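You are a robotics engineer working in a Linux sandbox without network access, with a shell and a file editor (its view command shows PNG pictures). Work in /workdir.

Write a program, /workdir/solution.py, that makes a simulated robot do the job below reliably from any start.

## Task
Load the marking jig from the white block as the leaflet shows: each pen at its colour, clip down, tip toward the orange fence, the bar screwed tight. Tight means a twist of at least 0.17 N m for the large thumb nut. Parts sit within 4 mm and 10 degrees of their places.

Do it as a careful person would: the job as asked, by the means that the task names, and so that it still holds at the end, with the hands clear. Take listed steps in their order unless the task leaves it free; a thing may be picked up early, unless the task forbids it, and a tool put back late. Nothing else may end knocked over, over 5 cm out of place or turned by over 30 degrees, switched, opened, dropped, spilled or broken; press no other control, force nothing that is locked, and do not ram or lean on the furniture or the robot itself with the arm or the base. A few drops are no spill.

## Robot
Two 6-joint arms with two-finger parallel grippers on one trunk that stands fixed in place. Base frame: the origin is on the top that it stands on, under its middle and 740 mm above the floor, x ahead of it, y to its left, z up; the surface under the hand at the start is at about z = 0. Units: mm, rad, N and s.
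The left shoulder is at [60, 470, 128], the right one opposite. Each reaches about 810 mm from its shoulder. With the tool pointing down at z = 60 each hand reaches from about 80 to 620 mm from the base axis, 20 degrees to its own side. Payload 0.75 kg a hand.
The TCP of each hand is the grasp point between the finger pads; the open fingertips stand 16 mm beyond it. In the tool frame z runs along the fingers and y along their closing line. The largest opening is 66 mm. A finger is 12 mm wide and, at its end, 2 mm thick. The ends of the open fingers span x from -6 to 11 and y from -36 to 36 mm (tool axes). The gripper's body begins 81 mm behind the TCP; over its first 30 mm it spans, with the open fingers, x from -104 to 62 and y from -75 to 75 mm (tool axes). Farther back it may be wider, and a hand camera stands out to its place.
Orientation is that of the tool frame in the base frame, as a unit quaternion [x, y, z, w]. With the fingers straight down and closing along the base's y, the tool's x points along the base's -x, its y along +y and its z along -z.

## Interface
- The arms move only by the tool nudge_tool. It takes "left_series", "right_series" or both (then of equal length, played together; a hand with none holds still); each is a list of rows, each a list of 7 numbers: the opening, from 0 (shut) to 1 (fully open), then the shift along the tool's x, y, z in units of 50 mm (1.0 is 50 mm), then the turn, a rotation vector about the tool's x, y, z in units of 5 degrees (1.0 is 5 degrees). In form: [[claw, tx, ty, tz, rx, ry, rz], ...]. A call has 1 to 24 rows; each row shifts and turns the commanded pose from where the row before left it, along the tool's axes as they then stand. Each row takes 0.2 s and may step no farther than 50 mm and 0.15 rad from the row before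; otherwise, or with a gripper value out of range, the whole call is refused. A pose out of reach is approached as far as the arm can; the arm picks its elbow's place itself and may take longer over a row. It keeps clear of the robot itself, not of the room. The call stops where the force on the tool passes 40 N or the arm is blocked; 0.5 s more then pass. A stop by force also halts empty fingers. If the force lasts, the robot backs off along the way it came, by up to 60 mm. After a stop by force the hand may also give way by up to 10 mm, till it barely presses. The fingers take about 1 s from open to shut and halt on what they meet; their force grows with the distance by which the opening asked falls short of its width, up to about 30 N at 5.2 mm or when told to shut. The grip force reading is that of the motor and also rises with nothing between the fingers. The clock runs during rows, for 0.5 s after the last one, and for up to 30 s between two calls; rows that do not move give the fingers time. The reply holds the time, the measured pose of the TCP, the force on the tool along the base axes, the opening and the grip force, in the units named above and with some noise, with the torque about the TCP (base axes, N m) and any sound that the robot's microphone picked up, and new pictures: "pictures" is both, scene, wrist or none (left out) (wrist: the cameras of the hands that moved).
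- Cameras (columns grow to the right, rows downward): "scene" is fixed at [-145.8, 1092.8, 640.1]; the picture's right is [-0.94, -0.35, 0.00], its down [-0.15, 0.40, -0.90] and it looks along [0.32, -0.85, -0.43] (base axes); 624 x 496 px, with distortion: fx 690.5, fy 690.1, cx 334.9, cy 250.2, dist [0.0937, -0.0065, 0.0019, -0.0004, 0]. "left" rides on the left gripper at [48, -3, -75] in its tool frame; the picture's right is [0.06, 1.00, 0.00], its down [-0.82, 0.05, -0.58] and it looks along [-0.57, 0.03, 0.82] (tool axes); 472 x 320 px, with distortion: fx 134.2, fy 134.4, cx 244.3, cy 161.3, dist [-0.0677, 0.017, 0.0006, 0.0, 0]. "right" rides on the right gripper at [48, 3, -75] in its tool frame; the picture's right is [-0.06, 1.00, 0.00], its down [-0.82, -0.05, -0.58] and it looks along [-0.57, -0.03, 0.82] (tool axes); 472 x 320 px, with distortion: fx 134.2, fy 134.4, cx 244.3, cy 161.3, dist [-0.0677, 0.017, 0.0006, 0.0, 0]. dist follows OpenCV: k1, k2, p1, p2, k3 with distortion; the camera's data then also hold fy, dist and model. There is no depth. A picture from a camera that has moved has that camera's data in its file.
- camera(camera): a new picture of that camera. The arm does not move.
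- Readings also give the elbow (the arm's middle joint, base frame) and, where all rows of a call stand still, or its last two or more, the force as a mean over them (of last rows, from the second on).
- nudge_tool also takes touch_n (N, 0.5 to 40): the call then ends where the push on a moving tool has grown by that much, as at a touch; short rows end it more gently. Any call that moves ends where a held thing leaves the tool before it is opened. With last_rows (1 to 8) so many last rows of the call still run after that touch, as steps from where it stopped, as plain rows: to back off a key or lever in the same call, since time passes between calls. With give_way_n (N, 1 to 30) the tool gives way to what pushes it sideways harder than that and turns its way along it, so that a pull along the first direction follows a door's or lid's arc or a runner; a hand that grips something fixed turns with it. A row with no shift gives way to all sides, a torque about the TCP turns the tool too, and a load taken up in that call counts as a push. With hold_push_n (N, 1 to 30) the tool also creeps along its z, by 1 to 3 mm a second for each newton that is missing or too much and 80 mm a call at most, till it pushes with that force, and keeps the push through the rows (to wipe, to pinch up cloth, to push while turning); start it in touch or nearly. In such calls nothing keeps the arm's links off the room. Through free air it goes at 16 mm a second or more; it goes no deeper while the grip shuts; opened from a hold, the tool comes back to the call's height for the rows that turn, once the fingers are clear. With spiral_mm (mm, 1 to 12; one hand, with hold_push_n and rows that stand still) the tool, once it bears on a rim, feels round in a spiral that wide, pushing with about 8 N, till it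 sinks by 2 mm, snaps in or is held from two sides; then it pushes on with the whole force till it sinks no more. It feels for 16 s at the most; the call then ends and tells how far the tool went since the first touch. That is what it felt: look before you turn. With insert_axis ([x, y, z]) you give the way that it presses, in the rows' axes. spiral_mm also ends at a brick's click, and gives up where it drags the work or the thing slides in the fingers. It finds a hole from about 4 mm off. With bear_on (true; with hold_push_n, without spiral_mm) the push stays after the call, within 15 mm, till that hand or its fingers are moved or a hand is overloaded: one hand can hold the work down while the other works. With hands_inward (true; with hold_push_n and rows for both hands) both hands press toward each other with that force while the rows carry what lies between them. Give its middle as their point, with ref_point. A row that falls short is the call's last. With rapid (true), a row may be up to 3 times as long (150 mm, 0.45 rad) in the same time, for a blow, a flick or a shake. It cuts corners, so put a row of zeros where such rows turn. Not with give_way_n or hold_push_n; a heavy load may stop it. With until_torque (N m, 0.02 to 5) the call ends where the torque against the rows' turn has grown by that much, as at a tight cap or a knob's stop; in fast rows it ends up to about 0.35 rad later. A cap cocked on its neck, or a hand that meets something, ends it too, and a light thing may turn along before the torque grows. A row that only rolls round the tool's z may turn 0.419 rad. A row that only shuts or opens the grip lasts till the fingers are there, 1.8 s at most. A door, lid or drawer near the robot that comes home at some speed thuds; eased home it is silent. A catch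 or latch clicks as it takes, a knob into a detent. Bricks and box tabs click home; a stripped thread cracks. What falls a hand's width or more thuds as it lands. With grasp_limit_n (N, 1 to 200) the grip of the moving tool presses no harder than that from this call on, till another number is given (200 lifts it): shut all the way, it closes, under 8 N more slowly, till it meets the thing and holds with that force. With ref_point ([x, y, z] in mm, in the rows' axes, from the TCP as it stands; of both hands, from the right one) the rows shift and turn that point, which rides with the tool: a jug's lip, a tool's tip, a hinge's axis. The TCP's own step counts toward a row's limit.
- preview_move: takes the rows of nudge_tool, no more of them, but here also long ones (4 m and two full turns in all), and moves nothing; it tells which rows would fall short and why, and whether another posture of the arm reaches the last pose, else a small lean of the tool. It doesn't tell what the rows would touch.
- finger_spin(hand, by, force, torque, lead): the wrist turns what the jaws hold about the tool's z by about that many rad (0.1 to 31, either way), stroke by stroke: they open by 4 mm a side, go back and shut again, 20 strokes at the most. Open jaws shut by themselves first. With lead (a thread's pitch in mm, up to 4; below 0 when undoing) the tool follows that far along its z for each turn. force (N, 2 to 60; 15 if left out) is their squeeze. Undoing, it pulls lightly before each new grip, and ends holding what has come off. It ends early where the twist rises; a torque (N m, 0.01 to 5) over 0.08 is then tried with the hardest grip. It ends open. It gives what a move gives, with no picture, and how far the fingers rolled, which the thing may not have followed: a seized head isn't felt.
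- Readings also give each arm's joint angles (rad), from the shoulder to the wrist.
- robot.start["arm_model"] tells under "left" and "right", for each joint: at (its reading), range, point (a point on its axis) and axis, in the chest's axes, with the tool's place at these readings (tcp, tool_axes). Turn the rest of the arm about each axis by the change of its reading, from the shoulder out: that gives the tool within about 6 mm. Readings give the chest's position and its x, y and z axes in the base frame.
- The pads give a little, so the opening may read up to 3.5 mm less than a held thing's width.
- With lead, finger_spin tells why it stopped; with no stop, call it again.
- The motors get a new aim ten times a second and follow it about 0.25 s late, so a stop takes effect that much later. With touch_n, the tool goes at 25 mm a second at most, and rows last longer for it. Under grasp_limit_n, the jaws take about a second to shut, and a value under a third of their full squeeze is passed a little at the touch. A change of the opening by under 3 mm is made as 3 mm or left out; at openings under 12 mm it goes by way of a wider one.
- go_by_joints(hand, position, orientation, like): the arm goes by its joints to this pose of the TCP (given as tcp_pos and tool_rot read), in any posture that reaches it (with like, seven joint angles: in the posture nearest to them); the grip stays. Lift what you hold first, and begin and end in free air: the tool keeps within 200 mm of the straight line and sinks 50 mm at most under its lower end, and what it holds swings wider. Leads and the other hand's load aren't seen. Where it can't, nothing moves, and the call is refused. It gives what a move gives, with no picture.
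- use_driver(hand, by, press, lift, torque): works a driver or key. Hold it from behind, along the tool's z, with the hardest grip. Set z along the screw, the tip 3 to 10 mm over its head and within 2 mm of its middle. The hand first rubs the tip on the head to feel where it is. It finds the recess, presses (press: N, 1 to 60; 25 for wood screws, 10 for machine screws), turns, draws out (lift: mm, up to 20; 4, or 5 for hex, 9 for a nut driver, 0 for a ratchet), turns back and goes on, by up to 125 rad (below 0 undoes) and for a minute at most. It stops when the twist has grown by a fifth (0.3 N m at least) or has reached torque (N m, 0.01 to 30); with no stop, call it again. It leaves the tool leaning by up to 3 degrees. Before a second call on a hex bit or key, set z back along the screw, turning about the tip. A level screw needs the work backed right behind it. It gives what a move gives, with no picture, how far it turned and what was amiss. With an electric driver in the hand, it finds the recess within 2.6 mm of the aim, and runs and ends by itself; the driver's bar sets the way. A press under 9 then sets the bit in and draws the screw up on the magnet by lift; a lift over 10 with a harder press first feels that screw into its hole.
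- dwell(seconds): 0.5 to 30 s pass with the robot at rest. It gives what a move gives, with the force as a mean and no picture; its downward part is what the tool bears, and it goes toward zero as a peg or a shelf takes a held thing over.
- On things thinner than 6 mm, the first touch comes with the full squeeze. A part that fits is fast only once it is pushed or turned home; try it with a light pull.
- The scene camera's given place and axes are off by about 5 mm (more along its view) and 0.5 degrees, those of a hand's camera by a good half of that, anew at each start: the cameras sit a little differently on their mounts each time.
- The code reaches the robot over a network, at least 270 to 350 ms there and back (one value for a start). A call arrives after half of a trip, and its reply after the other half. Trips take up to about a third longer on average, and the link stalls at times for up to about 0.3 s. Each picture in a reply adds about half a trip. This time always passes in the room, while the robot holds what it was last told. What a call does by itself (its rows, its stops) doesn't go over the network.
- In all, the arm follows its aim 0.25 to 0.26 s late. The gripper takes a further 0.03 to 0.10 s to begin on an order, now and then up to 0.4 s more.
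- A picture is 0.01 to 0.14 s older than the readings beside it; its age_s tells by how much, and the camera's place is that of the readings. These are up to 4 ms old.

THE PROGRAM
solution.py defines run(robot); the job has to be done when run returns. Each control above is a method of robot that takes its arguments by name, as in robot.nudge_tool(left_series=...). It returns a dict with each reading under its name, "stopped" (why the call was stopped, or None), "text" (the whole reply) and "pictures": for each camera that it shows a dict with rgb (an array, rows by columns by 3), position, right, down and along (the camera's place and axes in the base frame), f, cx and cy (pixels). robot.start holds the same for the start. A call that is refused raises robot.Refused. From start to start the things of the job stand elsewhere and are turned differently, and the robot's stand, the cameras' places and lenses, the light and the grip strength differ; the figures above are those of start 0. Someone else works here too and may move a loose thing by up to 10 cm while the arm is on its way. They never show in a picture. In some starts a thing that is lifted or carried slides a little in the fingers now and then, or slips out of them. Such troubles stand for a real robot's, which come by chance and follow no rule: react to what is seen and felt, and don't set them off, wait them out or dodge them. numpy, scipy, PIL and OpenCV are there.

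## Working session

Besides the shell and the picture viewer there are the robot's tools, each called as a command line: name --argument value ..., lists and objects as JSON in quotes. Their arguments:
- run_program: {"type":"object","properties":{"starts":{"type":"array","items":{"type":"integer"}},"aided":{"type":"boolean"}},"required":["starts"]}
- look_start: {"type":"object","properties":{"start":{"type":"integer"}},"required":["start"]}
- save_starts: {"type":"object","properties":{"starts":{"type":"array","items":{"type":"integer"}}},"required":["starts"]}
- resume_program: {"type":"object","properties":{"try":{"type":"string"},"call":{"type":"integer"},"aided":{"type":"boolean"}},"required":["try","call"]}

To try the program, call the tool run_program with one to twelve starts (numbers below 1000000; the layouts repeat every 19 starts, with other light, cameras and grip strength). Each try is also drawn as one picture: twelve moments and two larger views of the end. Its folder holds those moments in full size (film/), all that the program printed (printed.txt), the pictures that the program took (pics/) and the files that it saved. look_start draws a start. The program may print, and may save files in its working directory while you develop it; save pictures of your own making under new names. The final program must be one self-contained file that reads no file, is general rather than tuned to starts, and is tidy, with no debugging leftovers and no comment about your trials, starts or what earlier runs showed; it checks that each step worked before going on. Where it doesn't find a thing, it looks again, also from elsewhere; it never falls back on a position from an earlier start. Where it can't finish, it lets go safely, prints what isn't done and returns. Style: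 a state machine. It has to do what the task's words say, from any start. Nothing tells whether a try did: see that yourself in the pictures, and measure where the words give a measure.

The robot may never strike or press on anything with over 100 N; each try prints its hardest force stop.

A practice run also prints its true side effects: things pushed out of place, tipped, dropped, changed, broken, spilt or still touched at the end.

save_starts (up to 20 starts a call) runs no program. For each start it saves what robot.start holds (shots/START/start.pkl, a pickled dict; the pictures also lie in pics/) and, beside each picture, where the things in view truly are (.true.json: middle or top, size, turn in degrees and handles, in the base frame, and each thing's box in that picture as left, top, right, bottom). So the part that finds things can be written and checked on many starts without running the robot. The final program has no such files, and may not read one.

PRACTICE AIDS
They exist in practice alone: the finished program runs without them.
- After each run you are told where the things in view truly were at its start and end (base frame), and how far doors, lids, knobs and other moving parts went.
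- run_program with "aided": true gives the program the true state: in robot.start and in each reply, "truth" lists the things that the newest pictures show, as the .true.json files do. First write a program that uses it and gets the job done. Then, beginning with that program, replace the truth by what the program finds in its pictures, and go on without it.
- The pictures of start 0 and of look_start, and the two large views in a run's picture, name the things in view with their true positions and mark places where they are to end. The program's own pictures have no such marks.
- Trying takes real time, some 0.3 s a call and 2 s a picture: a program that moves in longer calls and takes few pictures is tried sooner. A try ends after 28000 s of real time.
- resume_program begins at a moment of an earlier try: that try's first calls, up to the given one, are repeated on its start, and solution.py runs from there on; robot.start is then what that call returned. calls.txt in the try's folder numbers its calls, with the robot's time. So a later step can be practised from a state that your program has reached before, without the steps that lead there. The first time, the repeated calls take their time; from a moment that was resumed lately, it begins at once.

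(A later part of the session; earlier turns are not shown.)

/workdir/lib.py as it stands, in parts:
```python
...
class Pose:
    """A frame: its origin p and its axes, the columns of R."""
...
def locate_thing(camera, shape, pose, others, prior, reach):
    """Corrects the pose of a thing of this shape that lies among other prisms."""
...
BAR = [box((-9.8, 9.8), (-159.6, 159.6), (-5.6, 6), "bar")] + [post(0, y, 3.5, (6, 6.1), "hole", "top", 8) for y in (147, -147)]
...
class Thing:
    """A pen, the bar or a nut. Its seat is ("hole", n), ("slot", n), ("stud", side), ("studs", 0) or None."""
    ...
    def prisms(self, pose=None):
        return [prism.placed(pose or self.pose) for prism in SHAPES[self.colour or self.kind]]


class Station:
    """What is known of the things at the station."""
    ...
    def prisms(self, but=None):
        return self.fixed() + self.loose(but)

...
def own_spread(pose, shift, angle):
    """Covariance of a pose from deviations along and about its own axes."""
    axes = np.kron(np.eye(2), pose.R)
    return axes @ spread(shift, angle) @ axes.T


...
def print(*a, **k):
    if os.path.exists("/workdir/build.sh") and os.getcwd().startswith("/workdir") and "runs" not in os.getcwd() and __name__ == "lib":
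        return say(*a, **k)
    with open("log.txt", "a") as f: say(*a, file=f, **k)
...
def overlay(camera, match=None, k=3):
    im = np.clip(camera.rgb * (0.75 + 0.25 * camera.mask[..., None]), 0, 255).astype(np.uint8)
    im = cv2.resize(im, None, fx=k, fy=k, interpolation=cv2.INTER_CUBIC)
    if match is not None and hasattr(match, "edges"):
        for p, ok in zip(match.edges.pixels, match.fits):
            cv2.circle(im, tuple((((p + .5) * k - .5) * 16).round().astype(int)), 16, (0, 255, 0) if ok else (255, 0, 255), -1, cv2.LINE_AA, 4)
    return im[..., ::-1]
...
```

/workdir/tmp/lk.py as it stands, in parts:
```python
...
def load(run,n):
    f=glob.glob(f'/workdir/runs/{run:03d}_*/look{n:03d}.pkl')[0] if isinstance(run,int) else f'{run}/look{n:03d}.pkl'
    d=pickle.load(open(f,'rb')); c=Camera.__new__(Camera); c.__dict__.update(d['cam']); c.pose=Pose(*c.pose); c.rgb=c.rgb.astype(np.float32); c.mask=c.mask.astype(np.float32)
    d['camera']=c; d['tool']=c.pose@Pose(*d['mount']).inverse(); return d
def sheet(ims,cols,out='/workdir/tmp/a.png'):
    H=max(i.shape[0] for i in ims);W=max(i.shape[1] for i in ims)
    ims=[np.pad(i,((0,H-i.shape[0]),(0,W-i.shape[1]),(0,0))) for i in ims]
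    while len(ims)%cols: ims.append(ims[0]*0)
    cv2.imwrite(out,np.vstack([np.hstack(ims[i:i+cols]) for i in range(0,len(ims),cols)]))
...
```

```bash
cd /workdir; cat src/d_sight.py src/e_grips.py; cat tmp/lk.py
```

```text
# ----------------------------------------------------------------------------- seeing the loose things

class Plan:
    """A picture laid flat on a level plane, as balanced colours in cells that run along x and y."""

    def __init__(self, camera, z, xs, ys, cell):
        self.cell = cell
        self.points = np.stack(np.meshgrid(np.arange(*xs, cell), np.arange(*ys, cell), [z], indexing="ij"), -1)[:, :, 0]
        colours, self.visible = camera.read(camera.project(self.points))
        self.colours = np.maximum(colours / balanced(camera), 0.01).astype(np.float32)

    def mean(self, values, inner, outer):
        """Mean of the values in a ring about each cell."""
        steps = np.arange(-int(outer / self.cell), int(outer / self.cell) + 1) * self.cell
        radii = np.hypot(steps[:, None], steps)
        ring = ((radii >= inner) & (radii <= outer)).astype(np.float32)
        return cv2.filter2D(values.astype(np.float32), -1, ring / ring.sum())

    def stripe(self, values, length, width):
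        """Score and pose (y along it) of the stripe of this size that stands out most from what lies around it."""
        size = int(np.hypot(*values.shape))
        middle, best = np.array(values.shape) / 2, (-np.inf, None)
        signed = ((values - 0.3) * self.visible).astype(np.float32)
        for yaw in np.arange(-90, 90, 2) * DEG:
            axes = turn(Z * yaw)[:2, :2]
            warp = np.c_[axes, middle - axes @ (size / 2, size / 2)][::-1][:, [1, 0, 2]]
            turned = cv2.warpAffine(signed, warp, (size, size), flags=cv2.INTER_LINEAR | cv2.WARP_INVERSE_MAP)
            inside, around = (cv2.blur(turned, (int(length / self.cell + more) | 1, int(width / self.cell + more) | 1))
                              for more in (0, 8))
            score = 1.7 * inside - around
            cell = np.array(np.unravel_index(score.argmax(), score.shape))
            if score.max() > best[0]:
                offset = (middle + axes @ (cell - size / 2)) * self.cell
                best = score.max(), Pose(self.points[0, 0] + np.r_[offset, 0], turn(Z * yaw))
        return best


def colour_name(colour, dark):
    """Name of a balanced colour; one without a tint is black below this brightness."""
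    r, g, b = colour / colour.max()
    strengths = dict(red=r - max(g, b), green=g - max(r, b), blue=b - max(r, g))
    name = max(strengths, key=strengths.get)
    return name if strengths[name] > 0.13 else "black" if colour.mean() < dark else "grey"


def plain_colour(camera, solids, points, dark):
    """Name of the colour at those points that are in plain view; None if they are few."""
    colours, visible = camera.read(camera.project(points))
    sight = points - camera.pose.p
    clear = (visible > 0) & (solids.cast(camera.pose.p, unit(sight))[0] > np.linalg.norm(sight, axis=1) - 4)
    return colour_name(np.median(colours[clear], 0) / balanced(camera), dark) if clear.sum() >= 10 else None


def strip_colour(camera, solids, slot):
    points = np.array([(STRIP_X + dx, SLOT_Y[slot] + dy, PLATE_TOP) for dx in (-3, 0, 3) for dy in (-5, -2, 2, 5)])
    return plain_colour(camera, solids, points, 0.6)


def barrel_colour(camera, solids, hole):
    front = unit((camera.pose.p - HOLES[hole]) * (1, 1, 0))
    points = np.array([HOLES[hole] + Z * z + 5.4 * front + side * np.cross(Z, front)
                       for z in range(56, 126, 3) for side in (-2, 0, 2)])
    return plain_colour(camera, solids, points, 0.34)


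def pen_top(camera, hole):
    """Heading of a standing pen's clip, seen from right above, and whether it is clear; None if there is no pen."""
    x, y, _ = HOLES[hole]
    plan = Plan(camera, PEN_SHOULDER_Z, (x - 16, x + 16), (y - 16, y + 16), 0.25)
    shade = plan.colours.mean(-1)
    score = (plan.mean(shade, 6.4, 7.4) - plan.mean(shade, 4.4, 5.4)) / np.percentile(shade, 60)
    score[np.hypot(*np.moveaxis(plan.points[..., :2] - (x, y), -1, 0)) > 7] = 0
    if score.max() < 0.35:
        return None
    middle = plan.points[np.unravel_index(score.argmax(), score.shape)]
    angles = np.arange(360) * DEG
    ring = np.array([[middle + radius * heading(angle) for angle in angles] for radius in np.arange(7.2, 9.1, 0.3)])
    profile = gaussian_filter1d(camera.read(camera.project(ring))[0].mean((0, 2)), 4, mode="wrap")
    dip = np.minimum(np.roll(profile, 22), np.roll(profile, -22)) / profile - 1
    clip = angles[dip.argmax()]
    rival = dip[np.abs(wrap(angles - clip)) > 35 * DEG].max()
    print("   top", hole, round(clip / DEG), dip.max().round(2), rival.round(2), score.max().round(2), middle - HOLES[hole])
    return clip, dip.max() > max(0.12, 2 * rival)


def rough_nuts(camera):
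    """Places of the brass-coloured spots of a nut's size, the clearest first."""
    plan = Plan(camera, 12, (-60, 505), (-420, 420), 2.0)
    r, g, b = np.moveaxis(plan.colours, -1, 0)
    hue = (g - b) / np.maximum(r - b, 0.01)
    brass = (r - b > 0.3 * r) & (r > 0.25) & (hue > 0.58) & (hue < 1.2) & (plan.visible > 0)
    below = camera.pose.p + (plan.points - camera.pose.p) * camera.pose.p[2] / (camera.pose.p[2] - 12)
    on_tape = brass & (np.abs(below[..., 1] - np.mean(TAPE_Y)) < 12)
    if on_tape.any():
        brass &= ~on_tape | (hue < max(np.median(hue[on_tape]), 0.8) - 0.05)
    score, places = plan.mean(brass, 0, 12), []
    while score.max() > 0.55:
        place = plan.points[np.unravel_index(score.argmax(), score.shape)]
        distances = np.linalg.norm(plan.points - place, axis=-1)
        places.append(plan.points[brass & (distances < 17)].mean(0))
        score[distances < 24] = 0
    return places


def nut_plan(camera, top):
    """The level plane about a nut's top, and how yellow it is in each cell."""
    plan = Plan(camera, top[2], (top[0] - 26, top[0] + 26), (top[1] - 26, top[1] + 26), 0.4)
    r, _, b = np.moveaxis(plan.colours, -1, 0)
    return plan, np.clip(((r - b) / r - 0.08) / 0.3, 0, 1), np.linalg.norm(plan.points - top, axis=-1) < 10


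def nut_hole(camera, top):
    """Middle of the hole in an upright nut whose top is near this point and at its height; None if it does not show."""
    plan, yellow, near = nut_plan(camera, top)
    red = plan.colours[..., 0]
    darkness = near * (plan.mean(yellow, 5, 10) > 0.5) * (1 - plan.mean(red, 0, 2.6) / plan.mean(red, 4.5, 8))
    return plan.points[np.unravel_index(darkness.argmax(), red.shape)] if darkness.max() > 0.5 else None


def nut_from_above(camera, place, solids):
    """Pose of the nut near this place: upright if its hole shows, else on its side by the step of its outline."""
    floor = np.median(solids.heights(place + 5 * np.array([0 * X, X, -X, Y, -Y])))
    top = camera.pose.p + (place - camera.pose.p) * (floor + 15 - camera.pose.p[2]) / (place - camera.pose.p)[2]
    hole = nut_hole(camera, top)
    if hole is not None:
        return Pose(hole - Z * NUT_HALF)
    plan, yellow, near = nut_plan(camera, top)
    offsets, best = plan.points[22:-21, 22:-21] - top, (0.15, None)
    for angle in np.arange(0, 360, 4) * DEG:
        along, across = offsets @ heading(angle), np.abs(offsets @ heading(angle + np.pi / 2))
        shape = ((np.abs(along) < 7.5) & (across < np.where(along > -3.5, 12.5, 8.3))).astype(np.float32)
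        score = near * cv2.filter2D(yellow - 0.6, -1, shape / shape.sum())
        if score.max() > best[0]:
            middle = plan.points[np.unravel_index(score.argmax(), score.shape)] - Z * 2.5
            best = score.max(), Pose.from_axes(middle, Z, heading(angle))
    return best[1]


def rough_bar(camera, z):
    """Pose of the long dark stripe at about this height; None if there is none."""
    plan = Plan(camera, z, (130, 560), (-440, 330), 3.0)
    score, pose = plan.stripe(np.clip((0.52 - plan.colours.max(-1)) / 0.15, 0, 1), 320, 20)
    return pose if score > 0.55 else None


def rest_bar(pose, solids):
    """The bar's pose with the height and slope at which it lies on what is under it."""
    steps = np.linspace(-158, 158, 80)
    heights = np.max([solids.heights(pose.outer(steps[:, None] * Y + side * X)) for side in (-4, 0, 4)], 0)
    slope = min(np.linspace(-0.2, 0.2, 81), key=lambda slope: (heights - slope * steps).max() + abs(slope))
    across = np.cross(pose.R[:, 1], Z)
    middle = np.r_[pose.p[:2], (heights - slope * steps).max() + BAR_HALF]
    return Pose.from_axes(middle, across, np.cross(across, np.cross(Z, across) + Z * slope))


def locate_bar(camera, pose, others, lengthways=4.0):
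    """Corrects the pose of the bar where it lies; None if it is not there."""
    solids = Solids(others)
    for share, reach in ((1, 16), (0.4, 8)):
        pose = rest_bar(pose, solids)
        prior = own_spread(pose, (4 * share, lengthways * share, 0.5), (0.2, 0.2, 1.5 * share))
        pose, match = locate_thing(camera, BAR, pose, others, prior, reach)
    print("   bar", pose.p, match.count, round(match.good, 2))
    return rest_bar(pose, solids) if match.count > 30 and match.good > 0.55 else None


def own_spread(pose, shift, angle):
    """Covariance of a pose from deviations along and about its own axes."""
    axes = np.kron(np.eye(2), pose.R)
    return axes @ spread(shift, angle) @ axes.T


def facing(camera, pose):
    """The pen's pose rolled so that its x axis points away from the camera."""
    return Pose.from_axes(pose.p, pose.p - camera.pose.p, pose.R[:, 2])


def pen_edges(camera, pose, colour):
    """The outline of a pen, the ends of its barrel and the dots on its back."""
    rows = []       # point, direction, and 1 or -1 where it gets brighter towards the tip or the button
    for (z0, r0), (z1, r1), count in (((-54, 5.9), (8, 5.9), 16), ((8, 5.7), (49, 5.7), 12),
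                                      ((53, 4.9), (68, 1.8), 10), ((-68, 2.7), (-62, 2.7), 3)):
        rows += [(0, side * r, z, 0, side * (r1 - r0), z1 - z0, 0) for side in (1, -1)
                 for z, r in np.linspace((z0, r0), (z1, r1), count)]
    ends = 4 if colour == "grey" else 16
    for z, radius, width, count, sign in ((50.5, 5.7, 0.7, ends, 1), (-55.7, 5.9, 0.7, ends, -1),
                                          (70.3, 0.5, 1, 4, 0), (-70, 2.7, 0.5, 4, 0)):
        rows += [(-radius * np.cos(a), radius * np.sin(a), z, np.sin(a), np.cos(a), 0, sign) for a in np.linspace(-width, width, count)]
    rows += [(-5.9, 0, z - 2 * sign, 0, 1, 0, sign) for z in 11.1 + 10.3 * np.arange(4) for sign in (1, -1)]
    rows, pose = np.array(rows), facing(camera, pose)
    edges = Edges(camera, pose.outer(rows[:, :3]), rows[:, 3:6] @ pose.R.T)
    forward = ((camera.project(edges.points + pose.R[:, 2]) - edges.pixels) * edges.across).sum(1)
    edges.contrast = (np.sign(forward) * rows[:, 6])[:, None] * np.ones(3)
    return edges.subset(camera.read(edges.pixels)[1] > 0)


def locate_pen(camera, pose, colour, across, along, pitch):
    """Corrects a pen's place and direction, searching first sideways and then lengthways."""
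    def fit(start, shift, angle, reach):
        def view(step, _):
            return pen_edges(camera, start.nudged(step), colour), start.nudged(step).p

        match = Match(view, own_spread(facing(camera, start), shift, angle), reach)
        return start.nudged(match.step), match

    depth, fits = 0.3 * along, []
    for side in (pose, fit(pose, (0.1, across, 0.1), (across, 0.1, 0.01), 12)[0]):
        for start in (side, fit(side, (depth, 0.2, along), (0.2, pitch, 0.01), 24)[0]):
            fits.append(fit(start, (depth, across, along), (across, pitch, 0.01), 0))
    return max(fits, key=lambda fit: fit[1].good - 0.02 * np.linalg.norm(fit[0].p - pose.p) / along)


def locate_easel(camera, others):
    """Pose of the leaflet's easel, by the outline of the bright sheet; None if that is not clear."""
    camera = copy.copy(camera)
    for prism in others + [box((300, 478), (-140, 140), (15, 16), "white"), box((300, 456), (205, 305), (47, 48), "white")]:
        camera.hide_prism(prism, 2)
    corners = np.array([(0, -210, 1), (0, 210, 1), (193, 210, 265), (193, -210, 265), (0, -210, 1)])
    points = np.vstack([np.linspace(a, b, 42)[1:-1] for a, b in zip(corners, corners[1:])])
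    directions = np.repeat(np.diff(corners, axis=0), 40, 0)

    def fit(start):
        def view(step, _):
            pose = start.nudged(step)
            edges = Edges(camera, pose.outer(points), directions @ pose.R.T)
            inward = camera.project(pose.outer(0.99 * points + 0.01 * points.mean(0))) - edges.pixels
            edges.contrast = np.sign((inward * edges.across).sum(1))[:, None] * np.array([1, 0.8, -0.3])
            return edges.subset(camera.read(edges.pixels)[1] > 0), pose.p

        match = Match(view, spread((14, 30, 1), (0.3, 0.5, 3)), 30)
        return start.nudged(match.step), match

    pose, match = max((fit(Pose((505, y, 0))) for y in (-20, 20, 60, 100, 140)), key=lambda found: found[1].good)
    return pose if match.good > 0.55 and match.count > 50 else None


# ----------------------------------------------------------------------------- ways to hold things

DOWN = Pose.from_axes((0, 0, 0), -X, -Z).R
PAD = np.array([3.5, 0, 10])        # the point between the fingertips that holds the bar
PEN_OPENING, NUT_DEPTH = 26.0, 11.5


def rotation(axis, angle):
    return Pose((0, 0, 0), turn(axis * angle))


def pen_grip(roll):
    """Pose in the tool frame of a pen that is held from the side, with its clip away from the hand."""
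    pen = Pose.from_axes(PAD, Z, np.array([np.cos(30 * DEG), 0, np.sin(30 * DEG)]))
    return pen @ Pose(6 * Z) @ rotation(Z, roll)


def bar_grip(way, shift, slant, lean):
    """Pose of the tool in the bar's frame: shifted and slanted along the bar, and leaning across it."""
    axes = Pose.from_axes((0, 0, 0), way * Y, way * Y * np.sin(slant) - Z * np.cos(slant))
    return Pose((0, shift, 3.5)) @ rotation(Y, lean) @ axes @ Pose(-PAD)


def roomy(obstacles, opening, pose, room=0.3):
    return obstacles.clearance(pose.outer(hand_points(opening))).min() > room


def plan_pen(arm, pen, slot):
    """The grip that gets this pen from its hole into the slot, and the heading that its clip needs for it."""
    obstacles, hole = arm.obstacles(but=pen), pen.seat[1]
    for roll in np.array([0, 5, 10, 15, 20]) * DEG:
        place = lying(slot) @ pen_grip(roll).inverse()
        if arm.ease(place, place.moved(Z * 50)) > 0.08:
            break
    options = []
    for offset in np.array([0, -10, 10, -20, 20, -30]) * DEG:
        way = (90 if hole < 5 else 270) * DEG + offset
        grasp = standing(hole, way) @ pen_grip(0).inverse()
        poses = [grasp, grasp.moved(Z * 55), grasp @ Pose(-35 * Z)]
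        if all(roomy(obstacles, PEN_OPENING, pose, 2) for pose in poses):
            options.append((min(arm.ease(*poses), 0.12), -abs(offset), way))
    if not options or max(options)[0] < 0.02:
        raise Trouble(f"no grip for the pen in hole {hole}")
    return pen_grip(roll), max(options)[2] - roll


def plan_bar(arms, bar):
    """The arm, the grip and the opening that get the bar onto the studs, and its pose there."""
    seat = Pose(BAR_SEAT) @ rotation(Z, 0 if bar.pose.R[1, 1] > 0 else np.pi)
    options = []
    for arm in arms:
        obstacles, away = arm.obstacles(but=bar), arm.chain.sign * seat.R[1, 1]
        for shift, slant, lean, opening in itertools.product((0, -12, 12, -24, 24, -36, 36), (30, 20, 10, 40),
                                                             (0, -7, 7, -14, 14, -21, 21), (36, 30)):
            cost = abs(shift) / 8 + abs(slant - 30) / 10 + abs(lean) / 7 + (36 - opening) / 6
            options.append((cost, arm, obstacles, (away, shift, slant * DEG, lean * DEG), opening))
    for _, arm, obstacles, style, opening in sorted(options, key=lambda option: option[0]):
        grasp, place = bar.pose @ bar_grip(*style), seat @ bar_grip(*style[:3], 0)
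        if (arm.ease(grasp, grasp.moved(Z * 70), place, place.moved(Z * 50)) > 0.08
                and roomy(obstacles, opening, grasp) and roomy(obstacles, opening + 4, grasp.moved(Z * 8))):
            return arm, style, opening, seat
    raise Trouble("no grip for the bar")


def plan_nut(own, other, nut):
    """The arm, pose and opening that take the nut, and whether that grip is straight enough to screw it on."""
    axis, options = nut.pose.R[:, 2], []
    fronts = [heading(a) for a in np.arange(0, 360, 15) * DEG] if abs(axis[2]) > 0.7 else [axis, -axis]
    styles = [(own, True, 0, NUT_DEPTH)] if axis[2] > 0.9 else []
    styles += itertools.product((own, other), [False], range(-45, 46, 15), (NUT_DEPTH, 14))
    for (arm, straight, tilt, depth), front in itertools.product(styles, fronts):
        axes = Pose.from_axes(nut.pose.p, front, -Z) @ rotation(Y, tilt * DEG)
        pose = axes @ Pose((0 if straight else -3, 0, -depth))
        ease = arm.ease(pose, pose @ Pose(-40 * Z))
        cost = np.arccos(np.clip(-axis @ axes.R[:, 2], -1, 1)) / (15 * DEG) + depth / 3 + 0.2 * front[0] - 10 * straight
        if ease > 0.06:
            options += [(cost - 2 * min(ease, 0.4) - opening / 10, arm, pose, opening, straight) for opening in (44, 36, 32)]
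    obstacles = {arm: arm.obstacles(but=nut) for arm in (own, other)}
    for _, arm, pose, opening, straight in sorted(options, key=lambda option: option[0]):
        if roomy(obstacles[arm], opening, pose) and roomy(obstacles[arm], opening + 5, pose.moved(Z * 3)):
            return arm, pose, opening, straight
    raise Trouble(f"no grip for the nut at {nut.pose.p.round()}")


def plan_handover(giver, taker):
    """Where the giver sets its nut down so that the taker can take it: the tool's pose, and the nut's afterwards."""
    obstacles, corners = giver.obstacles(), np.vstack([prism.corners for prism in giver.carried()])
    spots = [np.array([x, y, 0.0]) for x in (135, 160) for y in range(-140, 141, 20)]
    spots = [spot for spot in spots if obstacles.clearance(spot + 34 * np.array([X, -X, Y, -Y, 0 * X]) + 8 * Z).min() > 6]
    options = []
    for spot, angle, tilt in itertools.product(spots, np.arange(0, 360, 30) * DEG, range(-50, 51, 10)):
        axes = Pose.from_axes(spot, heading(angle), -Z) @ rotation(Y, tilt * DEG)
        lean = np.arccos(np.clip((axes @ giver.held).R[2, 2], -1, 1)) / DEG
        cost = min(lean, 60 + abs(lean - 90))
        if lean < 22 or abs(lean - 90) < 22:
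            pose = axes @ Pose(-giver.held.p)
            pose = pose.moved(Z * (0.5 - pose.outer(corners)[:, 2].min()))
            options.append((cost + 0.1 * abs(tilt), spot, pose, lean < 22))
    reach = {tuple(spot): taker.ease(Pose(spot + 19 * Z, DOWN), Pose(spot + 60 * Z, DOWN)) for spot in spots}
    options = [(cost - 40 * min(giver.ease(pose), reach[tuple(spot)], 0.4), spot, pose, stands)
               for cost, spot, pose, stands in options]
    for _, spot, pose, stands in sorted(options, key=lambda option: option[0]):
        if min(giver.ease(pose, pose.moved(Z * 40)), reach[tuple(spot)]) > 0.06 and roomy(obstacles, 40, pose, 0):
            return pose, upright(spot) if stands else Pose(spot + 12.5 * Z, (pose @ giver.held).R)
    raise Trouble("no place to set the nut down")


def plan_stray(arm, pen):
    """The grip and the opening with which this arm can take a pen that lies anywhere."""
    obstacles, level = arm.obstacles(but=pen), Pose.from_axes(pen.pose.p, -Z, pen.pose.R[:, 2])
    options = itertools.product((0, 15, -15, 30, -30), (0, -12, 12, -24), (0, 2.5, 4.5), (PEN_OPENING, 20, 17))
    for roll, shift, rise, opening in sorted(options, key=lambda o: abs(o[0]) / 15 + abs(o[1]) / 10 + o[2] / 3 - o[3] / 6):
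        grip = pen_grip(0) @ Pose((rise, 0, shift))
        grasp = level @ rotation(Z, roll * DEG) @ grip.inverse()
        if arm.ease(grasp, grasp.moved(Z * 40)) > 0.05 and roomy(obstacles, opening, grasp, 0):
            return grasp, grip, opening
    raise Trouble(f"no grip for the {pen.colour} pen at {pen.pose.p.round()}")


def plan_return(arm):
    """A free hole for the held pen, and the heading at which the arm can stand it there."""
    obstacles = arm.obstacles()
    for hole in (hole for hole in range(len(HOLES))[::-1] if not arm.station.at("hole", hole)):
        for way in (270 if hole >= 5 else 70) * DEG + np.array([0, -10, 10]) * DEG:
            pose = standing(hole, way) @ arm.held.inverse()
            poses = [pose, pose.moved(Z * 55), pose @ Pose(-35 * Z)]
            if arm.ease(*poses) > 0.02 and all(roomy(obstacles, PEN_OPENING, pose, 2) for pose in poses):
                return hole, way
    raise Trouble("no hole within reach")
import sys; sys.path.insert(0,'/workdir')
from lib import *
import glob
def load(run,n):
    f=glob.glob(f'/workdir/runs/{run:03d}_*/look{n:03d}.pkl')[0] if isinstance(run,int) else f'{run}/look{n:03d}.pkl'
    d=pickle.load(open(f,'rb')); c=Camera.__new__(Camera); c.__dict__.update(d['cam']); c.pose=Pose(*c.pose); c.rgb=c.rgb.astype(np.float32); c.mask=c.mask.astype(np.float32)
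    d['camera']=c; d['tool']=c.pose@Pose(*d['mount']).inverse(); return d
def sheet(ims,cols,out='/workdir/tmp/a.png'):
    H=max(i.shape[0] for i in ims);W=max(i.shape[1] for i in ims)
    ims=[np.pad(i,((0,H-i.shape[0]),(0,W-i.shape[1]),(0,0))) for i in ims]
    while len(ims)%cols: ims.append(ims[0]*0)
    cv2.imwrite(out,np.vstack([np.hstack(ims[i:i+cols]) for i in range(0,len(ims),cols)]))
def crop(c,x0,y0,x1,y1,k,label=''):
    im=cv2.resize(c.rgb[y0:y1,x0:x1].astype(np.uint8),None,fx=k,fy=k,interpolation=cv2.INTER_CUBIC)[...,::-1].copy()
    cv2.putText(im,str(label),(4,14),0,0.5,(0,200,255),1); return im
if __name__=='__main__':
    run=int(sys.argv[1]); x0,y0,x1,y1=map(int,sys.argv[2].split(',')); k=float(sys.argv[3]); cols=int(sys.argv[4])
    sheet([crop(load(run,int(n))['camera'],x0,y0,x1,y1,k,n) for n in sys.argv[5:]],cols)
```

```bash
cd /workdir; ls runs/015_start40 | grep -v pkl; grep -n "lift_bar" runs/015_start40/log.txt | head; awk '/== lift_bar/{f=1} f' runs/015_start40/log.txt | head -120 | cut -c1-200
```

```text
calls.txt
film
film.png
log.txt
pics
printed.txt
solution.py
183:== lift_bar t 737.4 calls 303 cpu 100 7
199:== lift_bar t 791.8 calls 325 cpu 105 
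215:== lift_bar t 837.4 calls 346 cpu 111 
234:== lift_bar t 886.8 calls 370 cpu 117 
249:== lift_bar t 931.4 calls 390 cpu 123 
257:lift_bar: stopped in row 11 (left hand): the held thing left the tool; the commanded pose is now the measured one
267:== lift_bar t 978.3 calls 411 cpu 130 
286:== lift_bar t 1028.7 calls 435 cpu 136 
303:== lift_bar t 1075.7 calls 457 cpu 142 
319:== lift_bar t 1121.2 calls 478 cpu 147 
== lift_bar t 737.4 calls 303 cpu 100 7
look 82 left t=750 n=375 good=0.78 tool [ 0.5  0.8 -0.5] [ 0.1  0.4 -0.1] 
   bar [460.53   0.13  21.48] 122 0.99
   bar plan left (np.float64(-1.0), 0, 0.5235987755982988, 0.0) 36
look 83 left t=754 n=471 good=0.86 tool [-0.5  0.1 -0.5] [-0.3  0.1 -0. ] 
   bar [460.18  -0.02  21.9 ] 150 0.95
      settle [-1.2 -1.2 -0.4] -> [-0.1 -0.4  0.6] [-0.   0.4 -0. ]
== lay_bar t 765.2 calls 312 cpu 103 
look 84 left t=767 n=392 good=0.91 tool [-0.3  0.3  0.5] [-0.2  0.  -0.1] HELD bar [ 0.78 -0.38 -1.74] tilt 0 yaw -90.0
look 85 left t=771 n=400 good=0.81 tool [ 0.1  0.5 -1.4] [-0.1  0.2  0.1] HELD bar [ 0.34 -0.57 -1.  ] tilt 1 yaw -90.0
   watch left [-0.08 -0.01  1.7  -0.36  0.01  0.08] 84 0.55 at [346.42   1.13  71.47]
look 86 right t=774 n=412 good=0.60 tool [-1.6  0.3 -0.5] [0.1 0.  0.1] 
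   watch right [ 0.45  1.1   2.91 -2.38  0.11  0.16] 114 0.38 at [346.87   2.23  74.38]
lay_bar: the bar does not lie in the fingers as it should
== recover t 773.9 calls 318 cpu 105 
== put_bar_aside t 780.7 calls 320 cpu 105 
== lift_bar t 791.8 calls 325 cpu 105 
look 87 left t=795 n=385 good=0.77 tool [ 0.9  0.8 -0.4] [0.1 0.3 0.1] 
   bar [461.31  -0.56  21.43] 121 1.0
   bar plan left (np.float64(-1.0), 0, 0.5235987755982988, 0.0) 36
look 88 left t=799 n=489 good=0.85 tool [-0.2  0.3 -0.2] [-0.4 -0.1  0.1] 
   bar [461.02  -0.79  21.8 ] 154 0.95
      settle [-1.8 -0.7 -1.5] -> [-0.   0.  -0.2] [ 0.2  0.1 -0. ]
== lay_bar t 810.6 calls 333 cpu 108 
look 89 left t=813 n=388 good=0.91 tool [-0.7  0.2  0.2] [-0.1  0.1 -0.2] HELD bar [ 0.21  0.04 -2.31] tilt 0 yaw -90.0
look 90 left t=816 n=400 good=0.82 tool [-0.5 -0.  -1.3] [-0.   0.1 -0.1] HELD bar [-0.46  0.06 -1.32] tilt 0 yaw -90.0
   watch left [-0.09 -0.    1.5   0.06  0.01  0.09] 86 0.56 at [346.5    0.91  72.52]
look 91 right t=819 n=400 good=0.61 tool [ 0.4 -0.3 -0.2] [-0.  -0.1 -0.2] 
   watch right [ 0.09  1.14  0.33 -0.32 -0.01 -0.01] 98 0.42 at [346.59   2.05  72.85]
lay_bar: the bar does not lie in the fingers as it should
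== recover t 819.4 calls 339 cpu 110 
== put_bar_aside t 826.2 calls 341 cpu 111 
== lift_bar t 837.4 calls 346 cpu 111 
look 92 left t=840 n=388 good=0.79 tool [0.7 1.1 0.3] [0.2 0.4 0.1] 
   bar [462.16   1.64  21.42] 122 1.0
   bar plan left (np.float64(-1.0), 0, 0.5235987755982988, 0.0) 36
look 93 left t=845 n=481 good=0.85 tool [-0.6  0.  -0.9] [-0.4  0.1 -0. ] 
   bar [461.84   1.38  21.82] 153 0.97
      settle [-1.9 -1.8 -1.4] -> [-0.8 -1.4  1.2] [-0.1 -0.1 -0.1]
      settle [-0.8 -1.4  1.2] -> [-0.1 -1.2 -2.8] [0.2 0.3 0. ]
      settle [-0.1 -1.2 -2.8] -> [-0.1 -1.3 -1. ] [0.1 0.3 0. ]
      settle [-0.1 -1.3 -1. ] -> [ 0.  -0.4 -0.3] [0.1 0.3 0.1]
== lay_bar t 859.6 calls 357 cpu 114 
look 94 left t=862 n=387 good=0.90 tool [-0.3  0.4  0.6] [-0.2  0.  -0. ] HELD bar [ 0.28 -0.07 -1.2 ] tilt 1 yaw -90.0
look 95 left t=865 n=398 good=0.80 tool [-0.1  0.1 -1. ] [-0.   0.  -0.1] HELD bar [-0.56  0.15  0.12] tilt 1 yaw -90.0
   watch left [ 0.01 -0.    0.77 -0.17  0.    0.14] 85 0.54 at [345.99   1.64  71.31]
look 96 right t=868 n=406 good=0.59 tool [-0.1 -0.1  0. ] [-0.   0.1  0.1] 
   watch right [ 0.11  0.84  0.28  0.2   0.02 -0.01] 104 0.41 at [346.1    2.48  71.59]
lay_bar: the bar does not lie in the fingers as it should
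== recover t 868.4 calls 363 cpu 116 
== put_bar_aside t 875.6 calls 365 cpu 116 
== lift_bar t 886.8 calls 370 cpu 117 
look 97 left t=890 n=380 good=0.78 tool [ 0.8  0.3 -0.2] [0.1 0.3 0. ] 
   bar [461.13   1.4   21.5 ] 121 1.0
   bar plan left (np.float64(-1.0), 0, 0.5235987755982988, 0.0) 36
look 98 left t=894 n=492 good=0.86 tool [-0.2 -0.  -0.3] [-0.6  0.2  0.2] 
   bar [460.84   1.17  21.9 ] 153 0.97
== lay_bar t 904.1 calls 377 cpu 120 
look 99 left t=906 n=386 good=0.91 tool [-0.5  0.6  0.7] [-0.  -0.1 -0.3] HELD bar [ 0.42  0.19 -1.03] tilt 0 yaw -90.0
look 100 left t=910 n=398 good=0.80 tool [-0.4  0.1 -1.8] [-0.   0.1 -0. ] HELD bar [0.07 0.67 1.89] tilt 0 yaw -90.0
   watch left [-0.04 -0.    0.77 -0.24  0.    0.14] 84 0.58 at [346.22   1.08  70.83]
look 101 right t=913 n=409 good=0.59 tool [ 0.2 -0.  -0.2] [ 0.1 -0.  -0. ] 
   watch right [ 0.09 -0.38  0.11 -0.3   0.01  0.01] 103 0.43 at [346.32   0.7   70.94]
lay_bar: the bar does not lie in the fingers as it should
== recover t 912.8 calls 383 cpu 122 
== put_bar_aside t 920.0 calls 385 cpu 122 
== lift_bar t 931.4 calls 390 cpu 123 
look 102 left t=934 n=388 good=0.77 tool [1.  0.7 0.1] [0.1 0.3 0. ] 
   bar [462.07   0.51  21.42] 119 1.0
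   bar plan left (np.float64(-1.0), 0, 0.5235987755982988, 0.0) 36
look 103 left t=939 n=493 good=0.84 tool [-0.6  0.4 -0.6] [-0.3  0.   0. ] 
   bar [461.7    0.22  21.85] 154 0.97
      settle [-0.2 -0.2 -1.7] -> [-0.2 -0.3  0.7] [ 0.1 -0.1 -0.1]
      STOP 950.0 stopped in row 11 (left hand): the held thing left the tool; the commanded pose is now the measured one
lift_bar: stopped in row 11 (left hand): the held thing left the tool; the commanded pose is now the measured one
== recover t 951.1 calls 399 cpu 125 
the bar has slipped out of the left hand
== survey t 958.3 calls 402 cpu 125 
look 104 right t=961 n=238 good=0.85 tool [ 0.6 -0.5 -0.7] [-0.1  0.2 -0. ] 
   bar [464.48   2.46  21.23] 112 0.99
look 105 right t=966 n=378 good=0.82 tool [1.  0.1 0.4] [ 0.1 -0.   0. ] 
look 106 left t=973 n=445 good=0.78 tool [1.6 0.9 1.9] [-0.3  0.1 -0. ] 
look 107 left t=978 n=351 good=0.80 tool [ 0.6  0.5 -0.7] [0.2 0.3 0.1] 
   survey [('nut', array([196., -15.,   8.])), ('nut', array([  95., -158.,    8.])), ('bar', array([464.,   2.,  21.]))] [510.09  53.58   0.18]
== lift_bar t 978.3 calls 411 cpu 130 
look 108 left t=982 n=409 good=0.77 tool [ 0.1  0.3 -0.7] [ 0.   0.2 -0.1] 
   bar [464.82   2.23  21.51] 122 1.0
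   bar plan left (np.float64(-1.0), 0, 0.5235987755982988, 0.0) 36
look 109 left t=987 n=479 good=0.85 tool [-0.4  0.4 -0.6] [-0.5  0.   0.1] 
   bar [464.51   1.99  21.88] 154 0.97
      settle [-0.8 -1.3 -0.6] -> [-0.1 -1.4  2.5] [ 0.  -0.3 -0.4]
      settle [-0.1 -1.4  2.5] -> [-1.9  1.2 -3.7] [ 0.4  0.3 -0. ]
      settle [-1.9  1.2 -3.7] -> [-1.4  1.2  0.1] [ 0.2  0.1 -0. ]
      settle [-1.4  1.2  0.1] -> [ 0.5  0.9 -1.2] [ 0.  -0.3  0. ]
== lay_bar t 1001.3 calls 422 cpu 133 
look 110 left t=1004 n=392 good=0.90 tool [-0.4  0.   0.6] [-0.1  0.1 -0.1] HELD bar [-1.65  0.12 -0.84] tilt 0 yaw -90.0
look 111 left t=1007 n=397 good=0.81 tool [-0.3  0.2 -2. ] [ 0.1  0.1 -0.1] HELD bar [-2.72  0.14  1.72] tilt 0 yaw -90.0
   watch left [-0.02 -0.    0.09 -0.51 -0.    0.12] 83 0.57 at [347.8    0.73  71.24]
look 112 right t=1010 n=400 good=0.60 tool [-0.8  0.2 -0.2] [0.1 0.  0. ] 
   watch right [ 0.1   2.1   1.34 -0.63 -0.13 -0.03] 99 0.39 at [347.89   2.83  72.58]
lay_bar: the bar does not lie in the fingers as it should
== recover t 1010.0 calls 428 cpu 136 
== put_bar_aside t 1017.3 calls 430 cpu 136 
== lift_bar t 1028.7 calls 435 cpu 136 
look 113 left t=1031 n=381 good=0.77 tool [1.  0.6 0. ] [0.1 0.2 0. ] 
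   bar [461.45   2.95  21.5 ] 122 1.0
   bar plan left (np.float64(-1.0), 0, 0.5235987755982988, 0.0) 36
look 114 left t=1036 n=485 good=0.86 tool [-0.5  0.  -0.7] [-0.4  0.  -0.1] 
   bar [461.15   2.78  21.85] 152 0.96
      settle [-2.2 -2.7  1.7] -> [-1.3 -1.5  0.8] [ 0.3 -0.1 -0.1]
      settle [-1.3 -1.5  0.8] -> [-0.2  0.   0. ] [ 0.3 -0.  -0.1]
== lay_bar t 1048.7 calls 444 cpu 139 
look 115 left t=1051 n=388 good=0.90 tool [-0.4  0.3  0.7] [-0.1  0.  -0.1] HELD bar [-0.57 -0.38 -1.16] tilt 0 yaw -90.0
look 116 left t=1054 n=399 good=0.81 tool [-0.8 -0.5 -1.5] [-0.   0.2 -0.1] HELD bar [-1.25  0.34  1.3 ] tilt 1 yaw -90.0
   watch left [-0.04 -0.    0.63 -0.13  0.   -0.08] 86 0.55 at [346.56   1.15  70.12]
look 117 right t=1057 n=406 good=0.62 tool [ 0.1 -0.4 -0.7] [-0.   0.  -0.1] 
   watch right [ 0.1   0.81 -0.11  0.07  0.06 -0.02] 101 0.43 at [346.66   1.96  70.01]
lay_bar: the bar does not lie in the fingers as it should
== recover t 1057.1 calls 450 cpu 141 
== put_bar_aside t 1064.4 calls 452 cpu 141 
```

```bash
cd /workdir; head -90 runs/015_start40/log.txt | cut -c1-200
```

```text
== wake_up t 0.0 calls 0 cpu 1 
== find_station t 2.3 calls 2 cpu 1 
look 1 right t=6 n=370 good=0.91 tool [ -1.3 -95.6  -0.2] [ 1.5 -1.7  3.1] 
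look 2 left t=9 n=489 good=0.84 tool [ -0.9 -95.8   3.2] [-1.9  2.8  1.7] 
== read_strip t 9.1 calls 6 cpu 14 
look 3 left t=27 n=701 good=0.86 tool [-0.2  2.1  0.5] [-0.2 -0.1 -0.1] 
look 4 left t=30 n=642 good=0.87 tool [ 0.  -0.2  0.2] [-0.  0. -0.] 
== read_block t 30.2 calls 11 cpu 16 
look 5 left t=37 n=223 good=0.67 tool [-4.4 -0.7 -3.1] [-0.1  0.2 -0.2] 
look 6 left t=40 n=215 good=0.77 tool [ 0.3  0.2 -0.5] [-0.1  0.2 -0.1] 
   colours ['blue', 'blue', 'blue', 'red', 'red', 'green', 'green', 'black', 'grey', 'grey'] dict_values([['red', 'red'], ['blue', 'blue'], ['black'], ['blue', 'blue'], ['green', 'green'], ['blue', 'b
== survey t 40.0 calls 15 cpu 17 
look 7 right t=48 n=287 good=0.90 tool [ 9.1 -5.2  0. ] [-0.3  0.  -0. ] 
   bar [459.9    0.09  21.15] 113 0.99
look 8 right t=53 n=432 good=0.84 tool [ 1.6 -0.8  1.3] [-0.  -0.2  0.1] 
look 9 left t=60 n=524 good=0.80 tool [1.2 0.1 2.2] [-0.2  0.2  0. ] 
look 10 left t=65 n=374 good=0.79 tool [-1.2 -0.  -0.4] [0.2 0.2 0.1] 
   survey [('bar', array([460.,   0.,  21.])), ('nut', array([196., -15.,   8.])), ('nut', array([  95., -158.,    8.]))] [508.13  52.65   1.21]
== turn_pen t 64.9 calls 25 cpu 21 2
look 11 left t=70 n=500 good=0.93 tool [ 1.2 -0.6 -0.2] [-0.2  0.3 -0.1] 
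   top 5 166 0.47 0.04 0.68 [ -0.25   0.25 134.  ]
look 12 left t=88 n=52 good=0.96 tool [-0.3  0.2 -0.3] [-0.   0.1 -0.1] 
   top 5 271 0.5 0.06 0.51 [ -0.5  -0.5 134. ]
== lift_pen t 88.5 calls 35 cpu 22 2
look 13 left t=98 n=201 good=0.74 tool [-1.3 -3.7 -2.7] [-1.   0.4 -0.1] 
look 14 left t=103 n=155 good=0.74 tool [-0.5 -0.8 -0.1] [-0.3 -0.1  0.1] 
== lay_pen t 107.1 calls 42 cpu 24 2
look 15 left t=114 n=788 good=0.89 tool [-1.6 -1.2 -1. ] [ 0.1  0.3 -0. ] HELD pen [-2.42  1.55  5.31] tilt 89 yaw -5.0
   hold [-0.09 -0.    3.05] 0.31771713081851116 0.83
      settle [ 1.  -0.1  1.9] -> [-0.4 -0.9 -1.3] [-0.1  0.2 -0.2]
look 16 left t=120 n=816 good=0.87 tool [ 0.1 -0.6  1.3] [-0.2 -0.1  0.2] HELD pen [-0.63  1.07  4.07] tilt 90 yaw 29.0
   hold [-0.01 -0.    3.14] -0.07735533853137366 0.85
look 17 left t=124 n=819 good=0.89 tool [-0.3  0.1  0. ] [ 0.  -0.  -0.1] HELD pen [-1.18  0.14  2.37] tilt 90 yaw 28.0
   hold [-0.12 -0.   -0.01] 0.3876195478848431 0.83
look 18 left t=132 n=816 good=0.89 tool [ 0.1 -0.3  0.4] [-0.1  0.1  0. ] 
   seat ('slot', 2) [ 0.49  0.18  1.28 -0.   -0.21 -0.03] 0.78
== turn_pen t 131.5 calls 53 cpu 32 1
look 19 left t=142 n=279 good=0.86 tool [ 1.3  0.2 -1.1] [-0.1  0.4 -0. ] 
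   top 3 203 0.19 0.06 0.65 [ -0.5   0.  134. ]
look 20 left t=160 n=344 good=0.93 tool [ 0.7 -0.4 -0.1] [-0.3  0.4  0.1] 
   top 3 16 0.06 0.06 0.49 [ -0.25  -0.5  134.  ]
== lift_pen t 159.9 calls 64 cpu 33 1
look 21 left t=169 n=163 good=0.86 tool [ 0.1 -1.  -1. ] [0.  0.3 0. ] 
look 22 left t=173 n=148 good=0.92 tool [ 0.2  0.1 -0.3] [-0.  0. -0.] 
== lay_pen t 176.6 calls 71 cpu 34 1
look 23 left t=188 n=726 good=0.90 tool [-0.7 -1.1  0.2] [-0.1  0.1 -0. ] HELD pen [-1.5   0.87  1.04] tilt 90 yaw -84.0
   hold [ 0.55 -0.   -0.52] 0.058888376365003055 0.81
look 24 left t=191 n=719 good=0.88 tool [-0.3 -0.   0. ] [ 0.  -0.   0.1] HELD pen [-0.55  0.09  1.7 ] tilt 90 yaw -87.0
   hold [ 0.38 -0.   -0.58] 0.5964609220497318 0.82
look 25 left t=199 n=761 good=0.87 tool [-0.  -0.3  0.5] [-0.1  0.1  0. ] 
   seat ('slot', 1) [ 0.92  0.11  1.14  0.   -0.22  0.46] 0.78
== turn_pen t 198.8 calls 80 cpu 37 0
look 26 left t=208 n=387 good=0.88 tool [ 0.7  0.4 -0.4] [-0.2  0.2 -0.1] 
   top 1 186 0.46 0.03 0.61 [ -0.5   0.  134. ]
look 27 left t=225 n=317 good=0.94 tool [-0.  -0.4  0.5] [-0.4  0.1  0.1] 
   top 1 13 0.11 0.06 0.36 [  0.25  -0.25 134.  ]
== lift_pen t 224.9 calls 91 cpu 38 0
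look 28 left t=234 n=160 good=0.87 tool [-0.2 -1.   0.1] [-0.   0.1 -0.2] 
      settle [-0.3  1.7  2.3] -> [0.1 0.4 1.1] [ 0.3 -0.   0.1]
look 29 left t=240 n=135 good=0.99 tool [ 0.   0.2 -0.4] [0.1 0.  0. ] 
== lay_pen t 243.8 calls 99 cpu 39 0
look 30 left t=254 n=639 good=0.87 tool [-0.4 -1.   0.1] [0.  0.2 0.1] HELD pen [-1.46  1.03  0.81] tilt 90 yaw 88.0
   hold [ 0.07 -0.   -0.31] 0.31332596150964964 0.75
look 31 left t=258 n=616 good=0.87 tool [-0.2 -0.1 -0.3] [-0.1 -0.   0. ] HELD pen [-1.42  0.5   1.7 ] tilt 90 yaw 88.0
   hold [-0.01 -0.   -0.4 ] 0.5436259509685912 0.88
look 32 left t=266 n=706 good=0.85 tool [ 0.2 -0.   0.5] [-0.   0.1  0. ] 
   seat ('slot', 0) [ 0.7   0.01  1.38  0.   -0.35  0.13] 0.83
== turn_pen t 266.2 calls 108 cpu 44 4
look 33 left t=276 n=210 good=0.91 tool [ 1.7  0.1 -0.5] [-0.1  0.4 -0.1] 
   top 8 181 0.39 0.04 0.75 [ -0.25   0.   134.  ]
look 34 left t=293 n=51 good=1.00 tool [-0.4  0.6 -0.2] [ 0.1  0.1 -0.1] 
   top 8 266 0.33 0.03 0.42 [ -0.5   -0.25 134.  ]
== lift_pen t 293.2 calls 119 cpu 45 4
look 35 left t=302 n=165 good=0.56 tool [-2.3 -0.4 -1.9] [-0.5  0.4 -0.1] 
      settle [-1.3 -0.9  2.2] -> [-0.1 -0.6  0.5] [-0.1  0.4  0.1]
look 36 left t=309 n=136 good=0.69 tool [1.4 0.4 0.3] [-0.2  0.  -0.2] 
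== lay_pen t 313.1 calls 127 cpu 47 4
look 37 left t=319 n=701 good=0.90 tool [-1.3 -0.5  0.6] [0.  0.  0.1] HELD pen [-1.54 -0.08  0.59] tilt 90 yaw -80.0
   hold [ 0.4  -0.   -0.44] 0.5266960198893837 0.79
      settle [0.9 1.  0.7] -> [ 0.6 -0.7  0.3] [ 0.  -0.1  0. ]
look 38 left t=325 n=751 good=0.89 tool [ 0.4 -0.1  0.2] [-0.1  0.2  0.1] HELD pen [-0.06 -0.25  1.24] tilt 90 yaw -82.0
   hold [ 0.31 -0.   -0.45] 0.7639078248639838 0.82
look 39 left t=333 n=793 good=0.89 tool [-0.   0.3  0.4] [ 0.1  0.  -0. ] 
   seat ('slot', 4) [ 0.91 -0.03  1.11  0.   -0.26  0.26] 0.77
== turn_pen t 332.9 calls 136 cpu 52 3
look 40 left t=343 n=534 good=0.90 tool [0.5 0.8 0.2] [-0.2  0.1 -0.1] 
   top 0 173 0.56 0.08 0.6 [ -0.25   0.25 134.  ]
look 41 left t=360 n=339 good=0.94 tool [ 0.3 -0.5  0.2] [-0.5  0.2  0. ] 
   top 0 92 0.35 0.05 0.48 [  0.    -0.25 134.  ]
== lift_pen t 360.4 calls 147 cpu 54 3
```

```bash
cd /workdir; cat > tmp/w1.py <<'E'
from lk import *
R='/workdir/runs/015_start40'
def station_of(d):
    st=Station(); st.strip=d['strip']; st.things=[Thing(k,Pose(p,R_),c,s) for k,p,R_,c,s in d['things']]; return st
ims=[]
h=load(R,85); pose=h['tool']@Pose(h['held'][1],h['held'][2]); st=station_of(h)
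for n in (85,86):
    d=load(R,n); c=d['camera']; 
    if n==85: c.mask=np.ones_like(c.mask)
    p,m=locate_thing(c,BAR,pose,st.prisms(),own_spread(pose,(0.6,3,1),(1.5,.5,.5)),12)
    print(p.p,m.good,[ (t['name'],t['centre']) for t in d['truth'] if 'bar' in t['name']])
    ims.append(overlay(c,m,3)[:])
sheet(ims,1)
E
cd tmp; python3 w1.py
```

```text
[346.35  -0.03  70.92] 0.47107438016528924 [('clamp bar', array([347.,   1.,  72.]))]
[347.14   1.68  70.8 ] 0.42201834862385323 [('clamp bar', array([347.,   1.,  71.]))]
```

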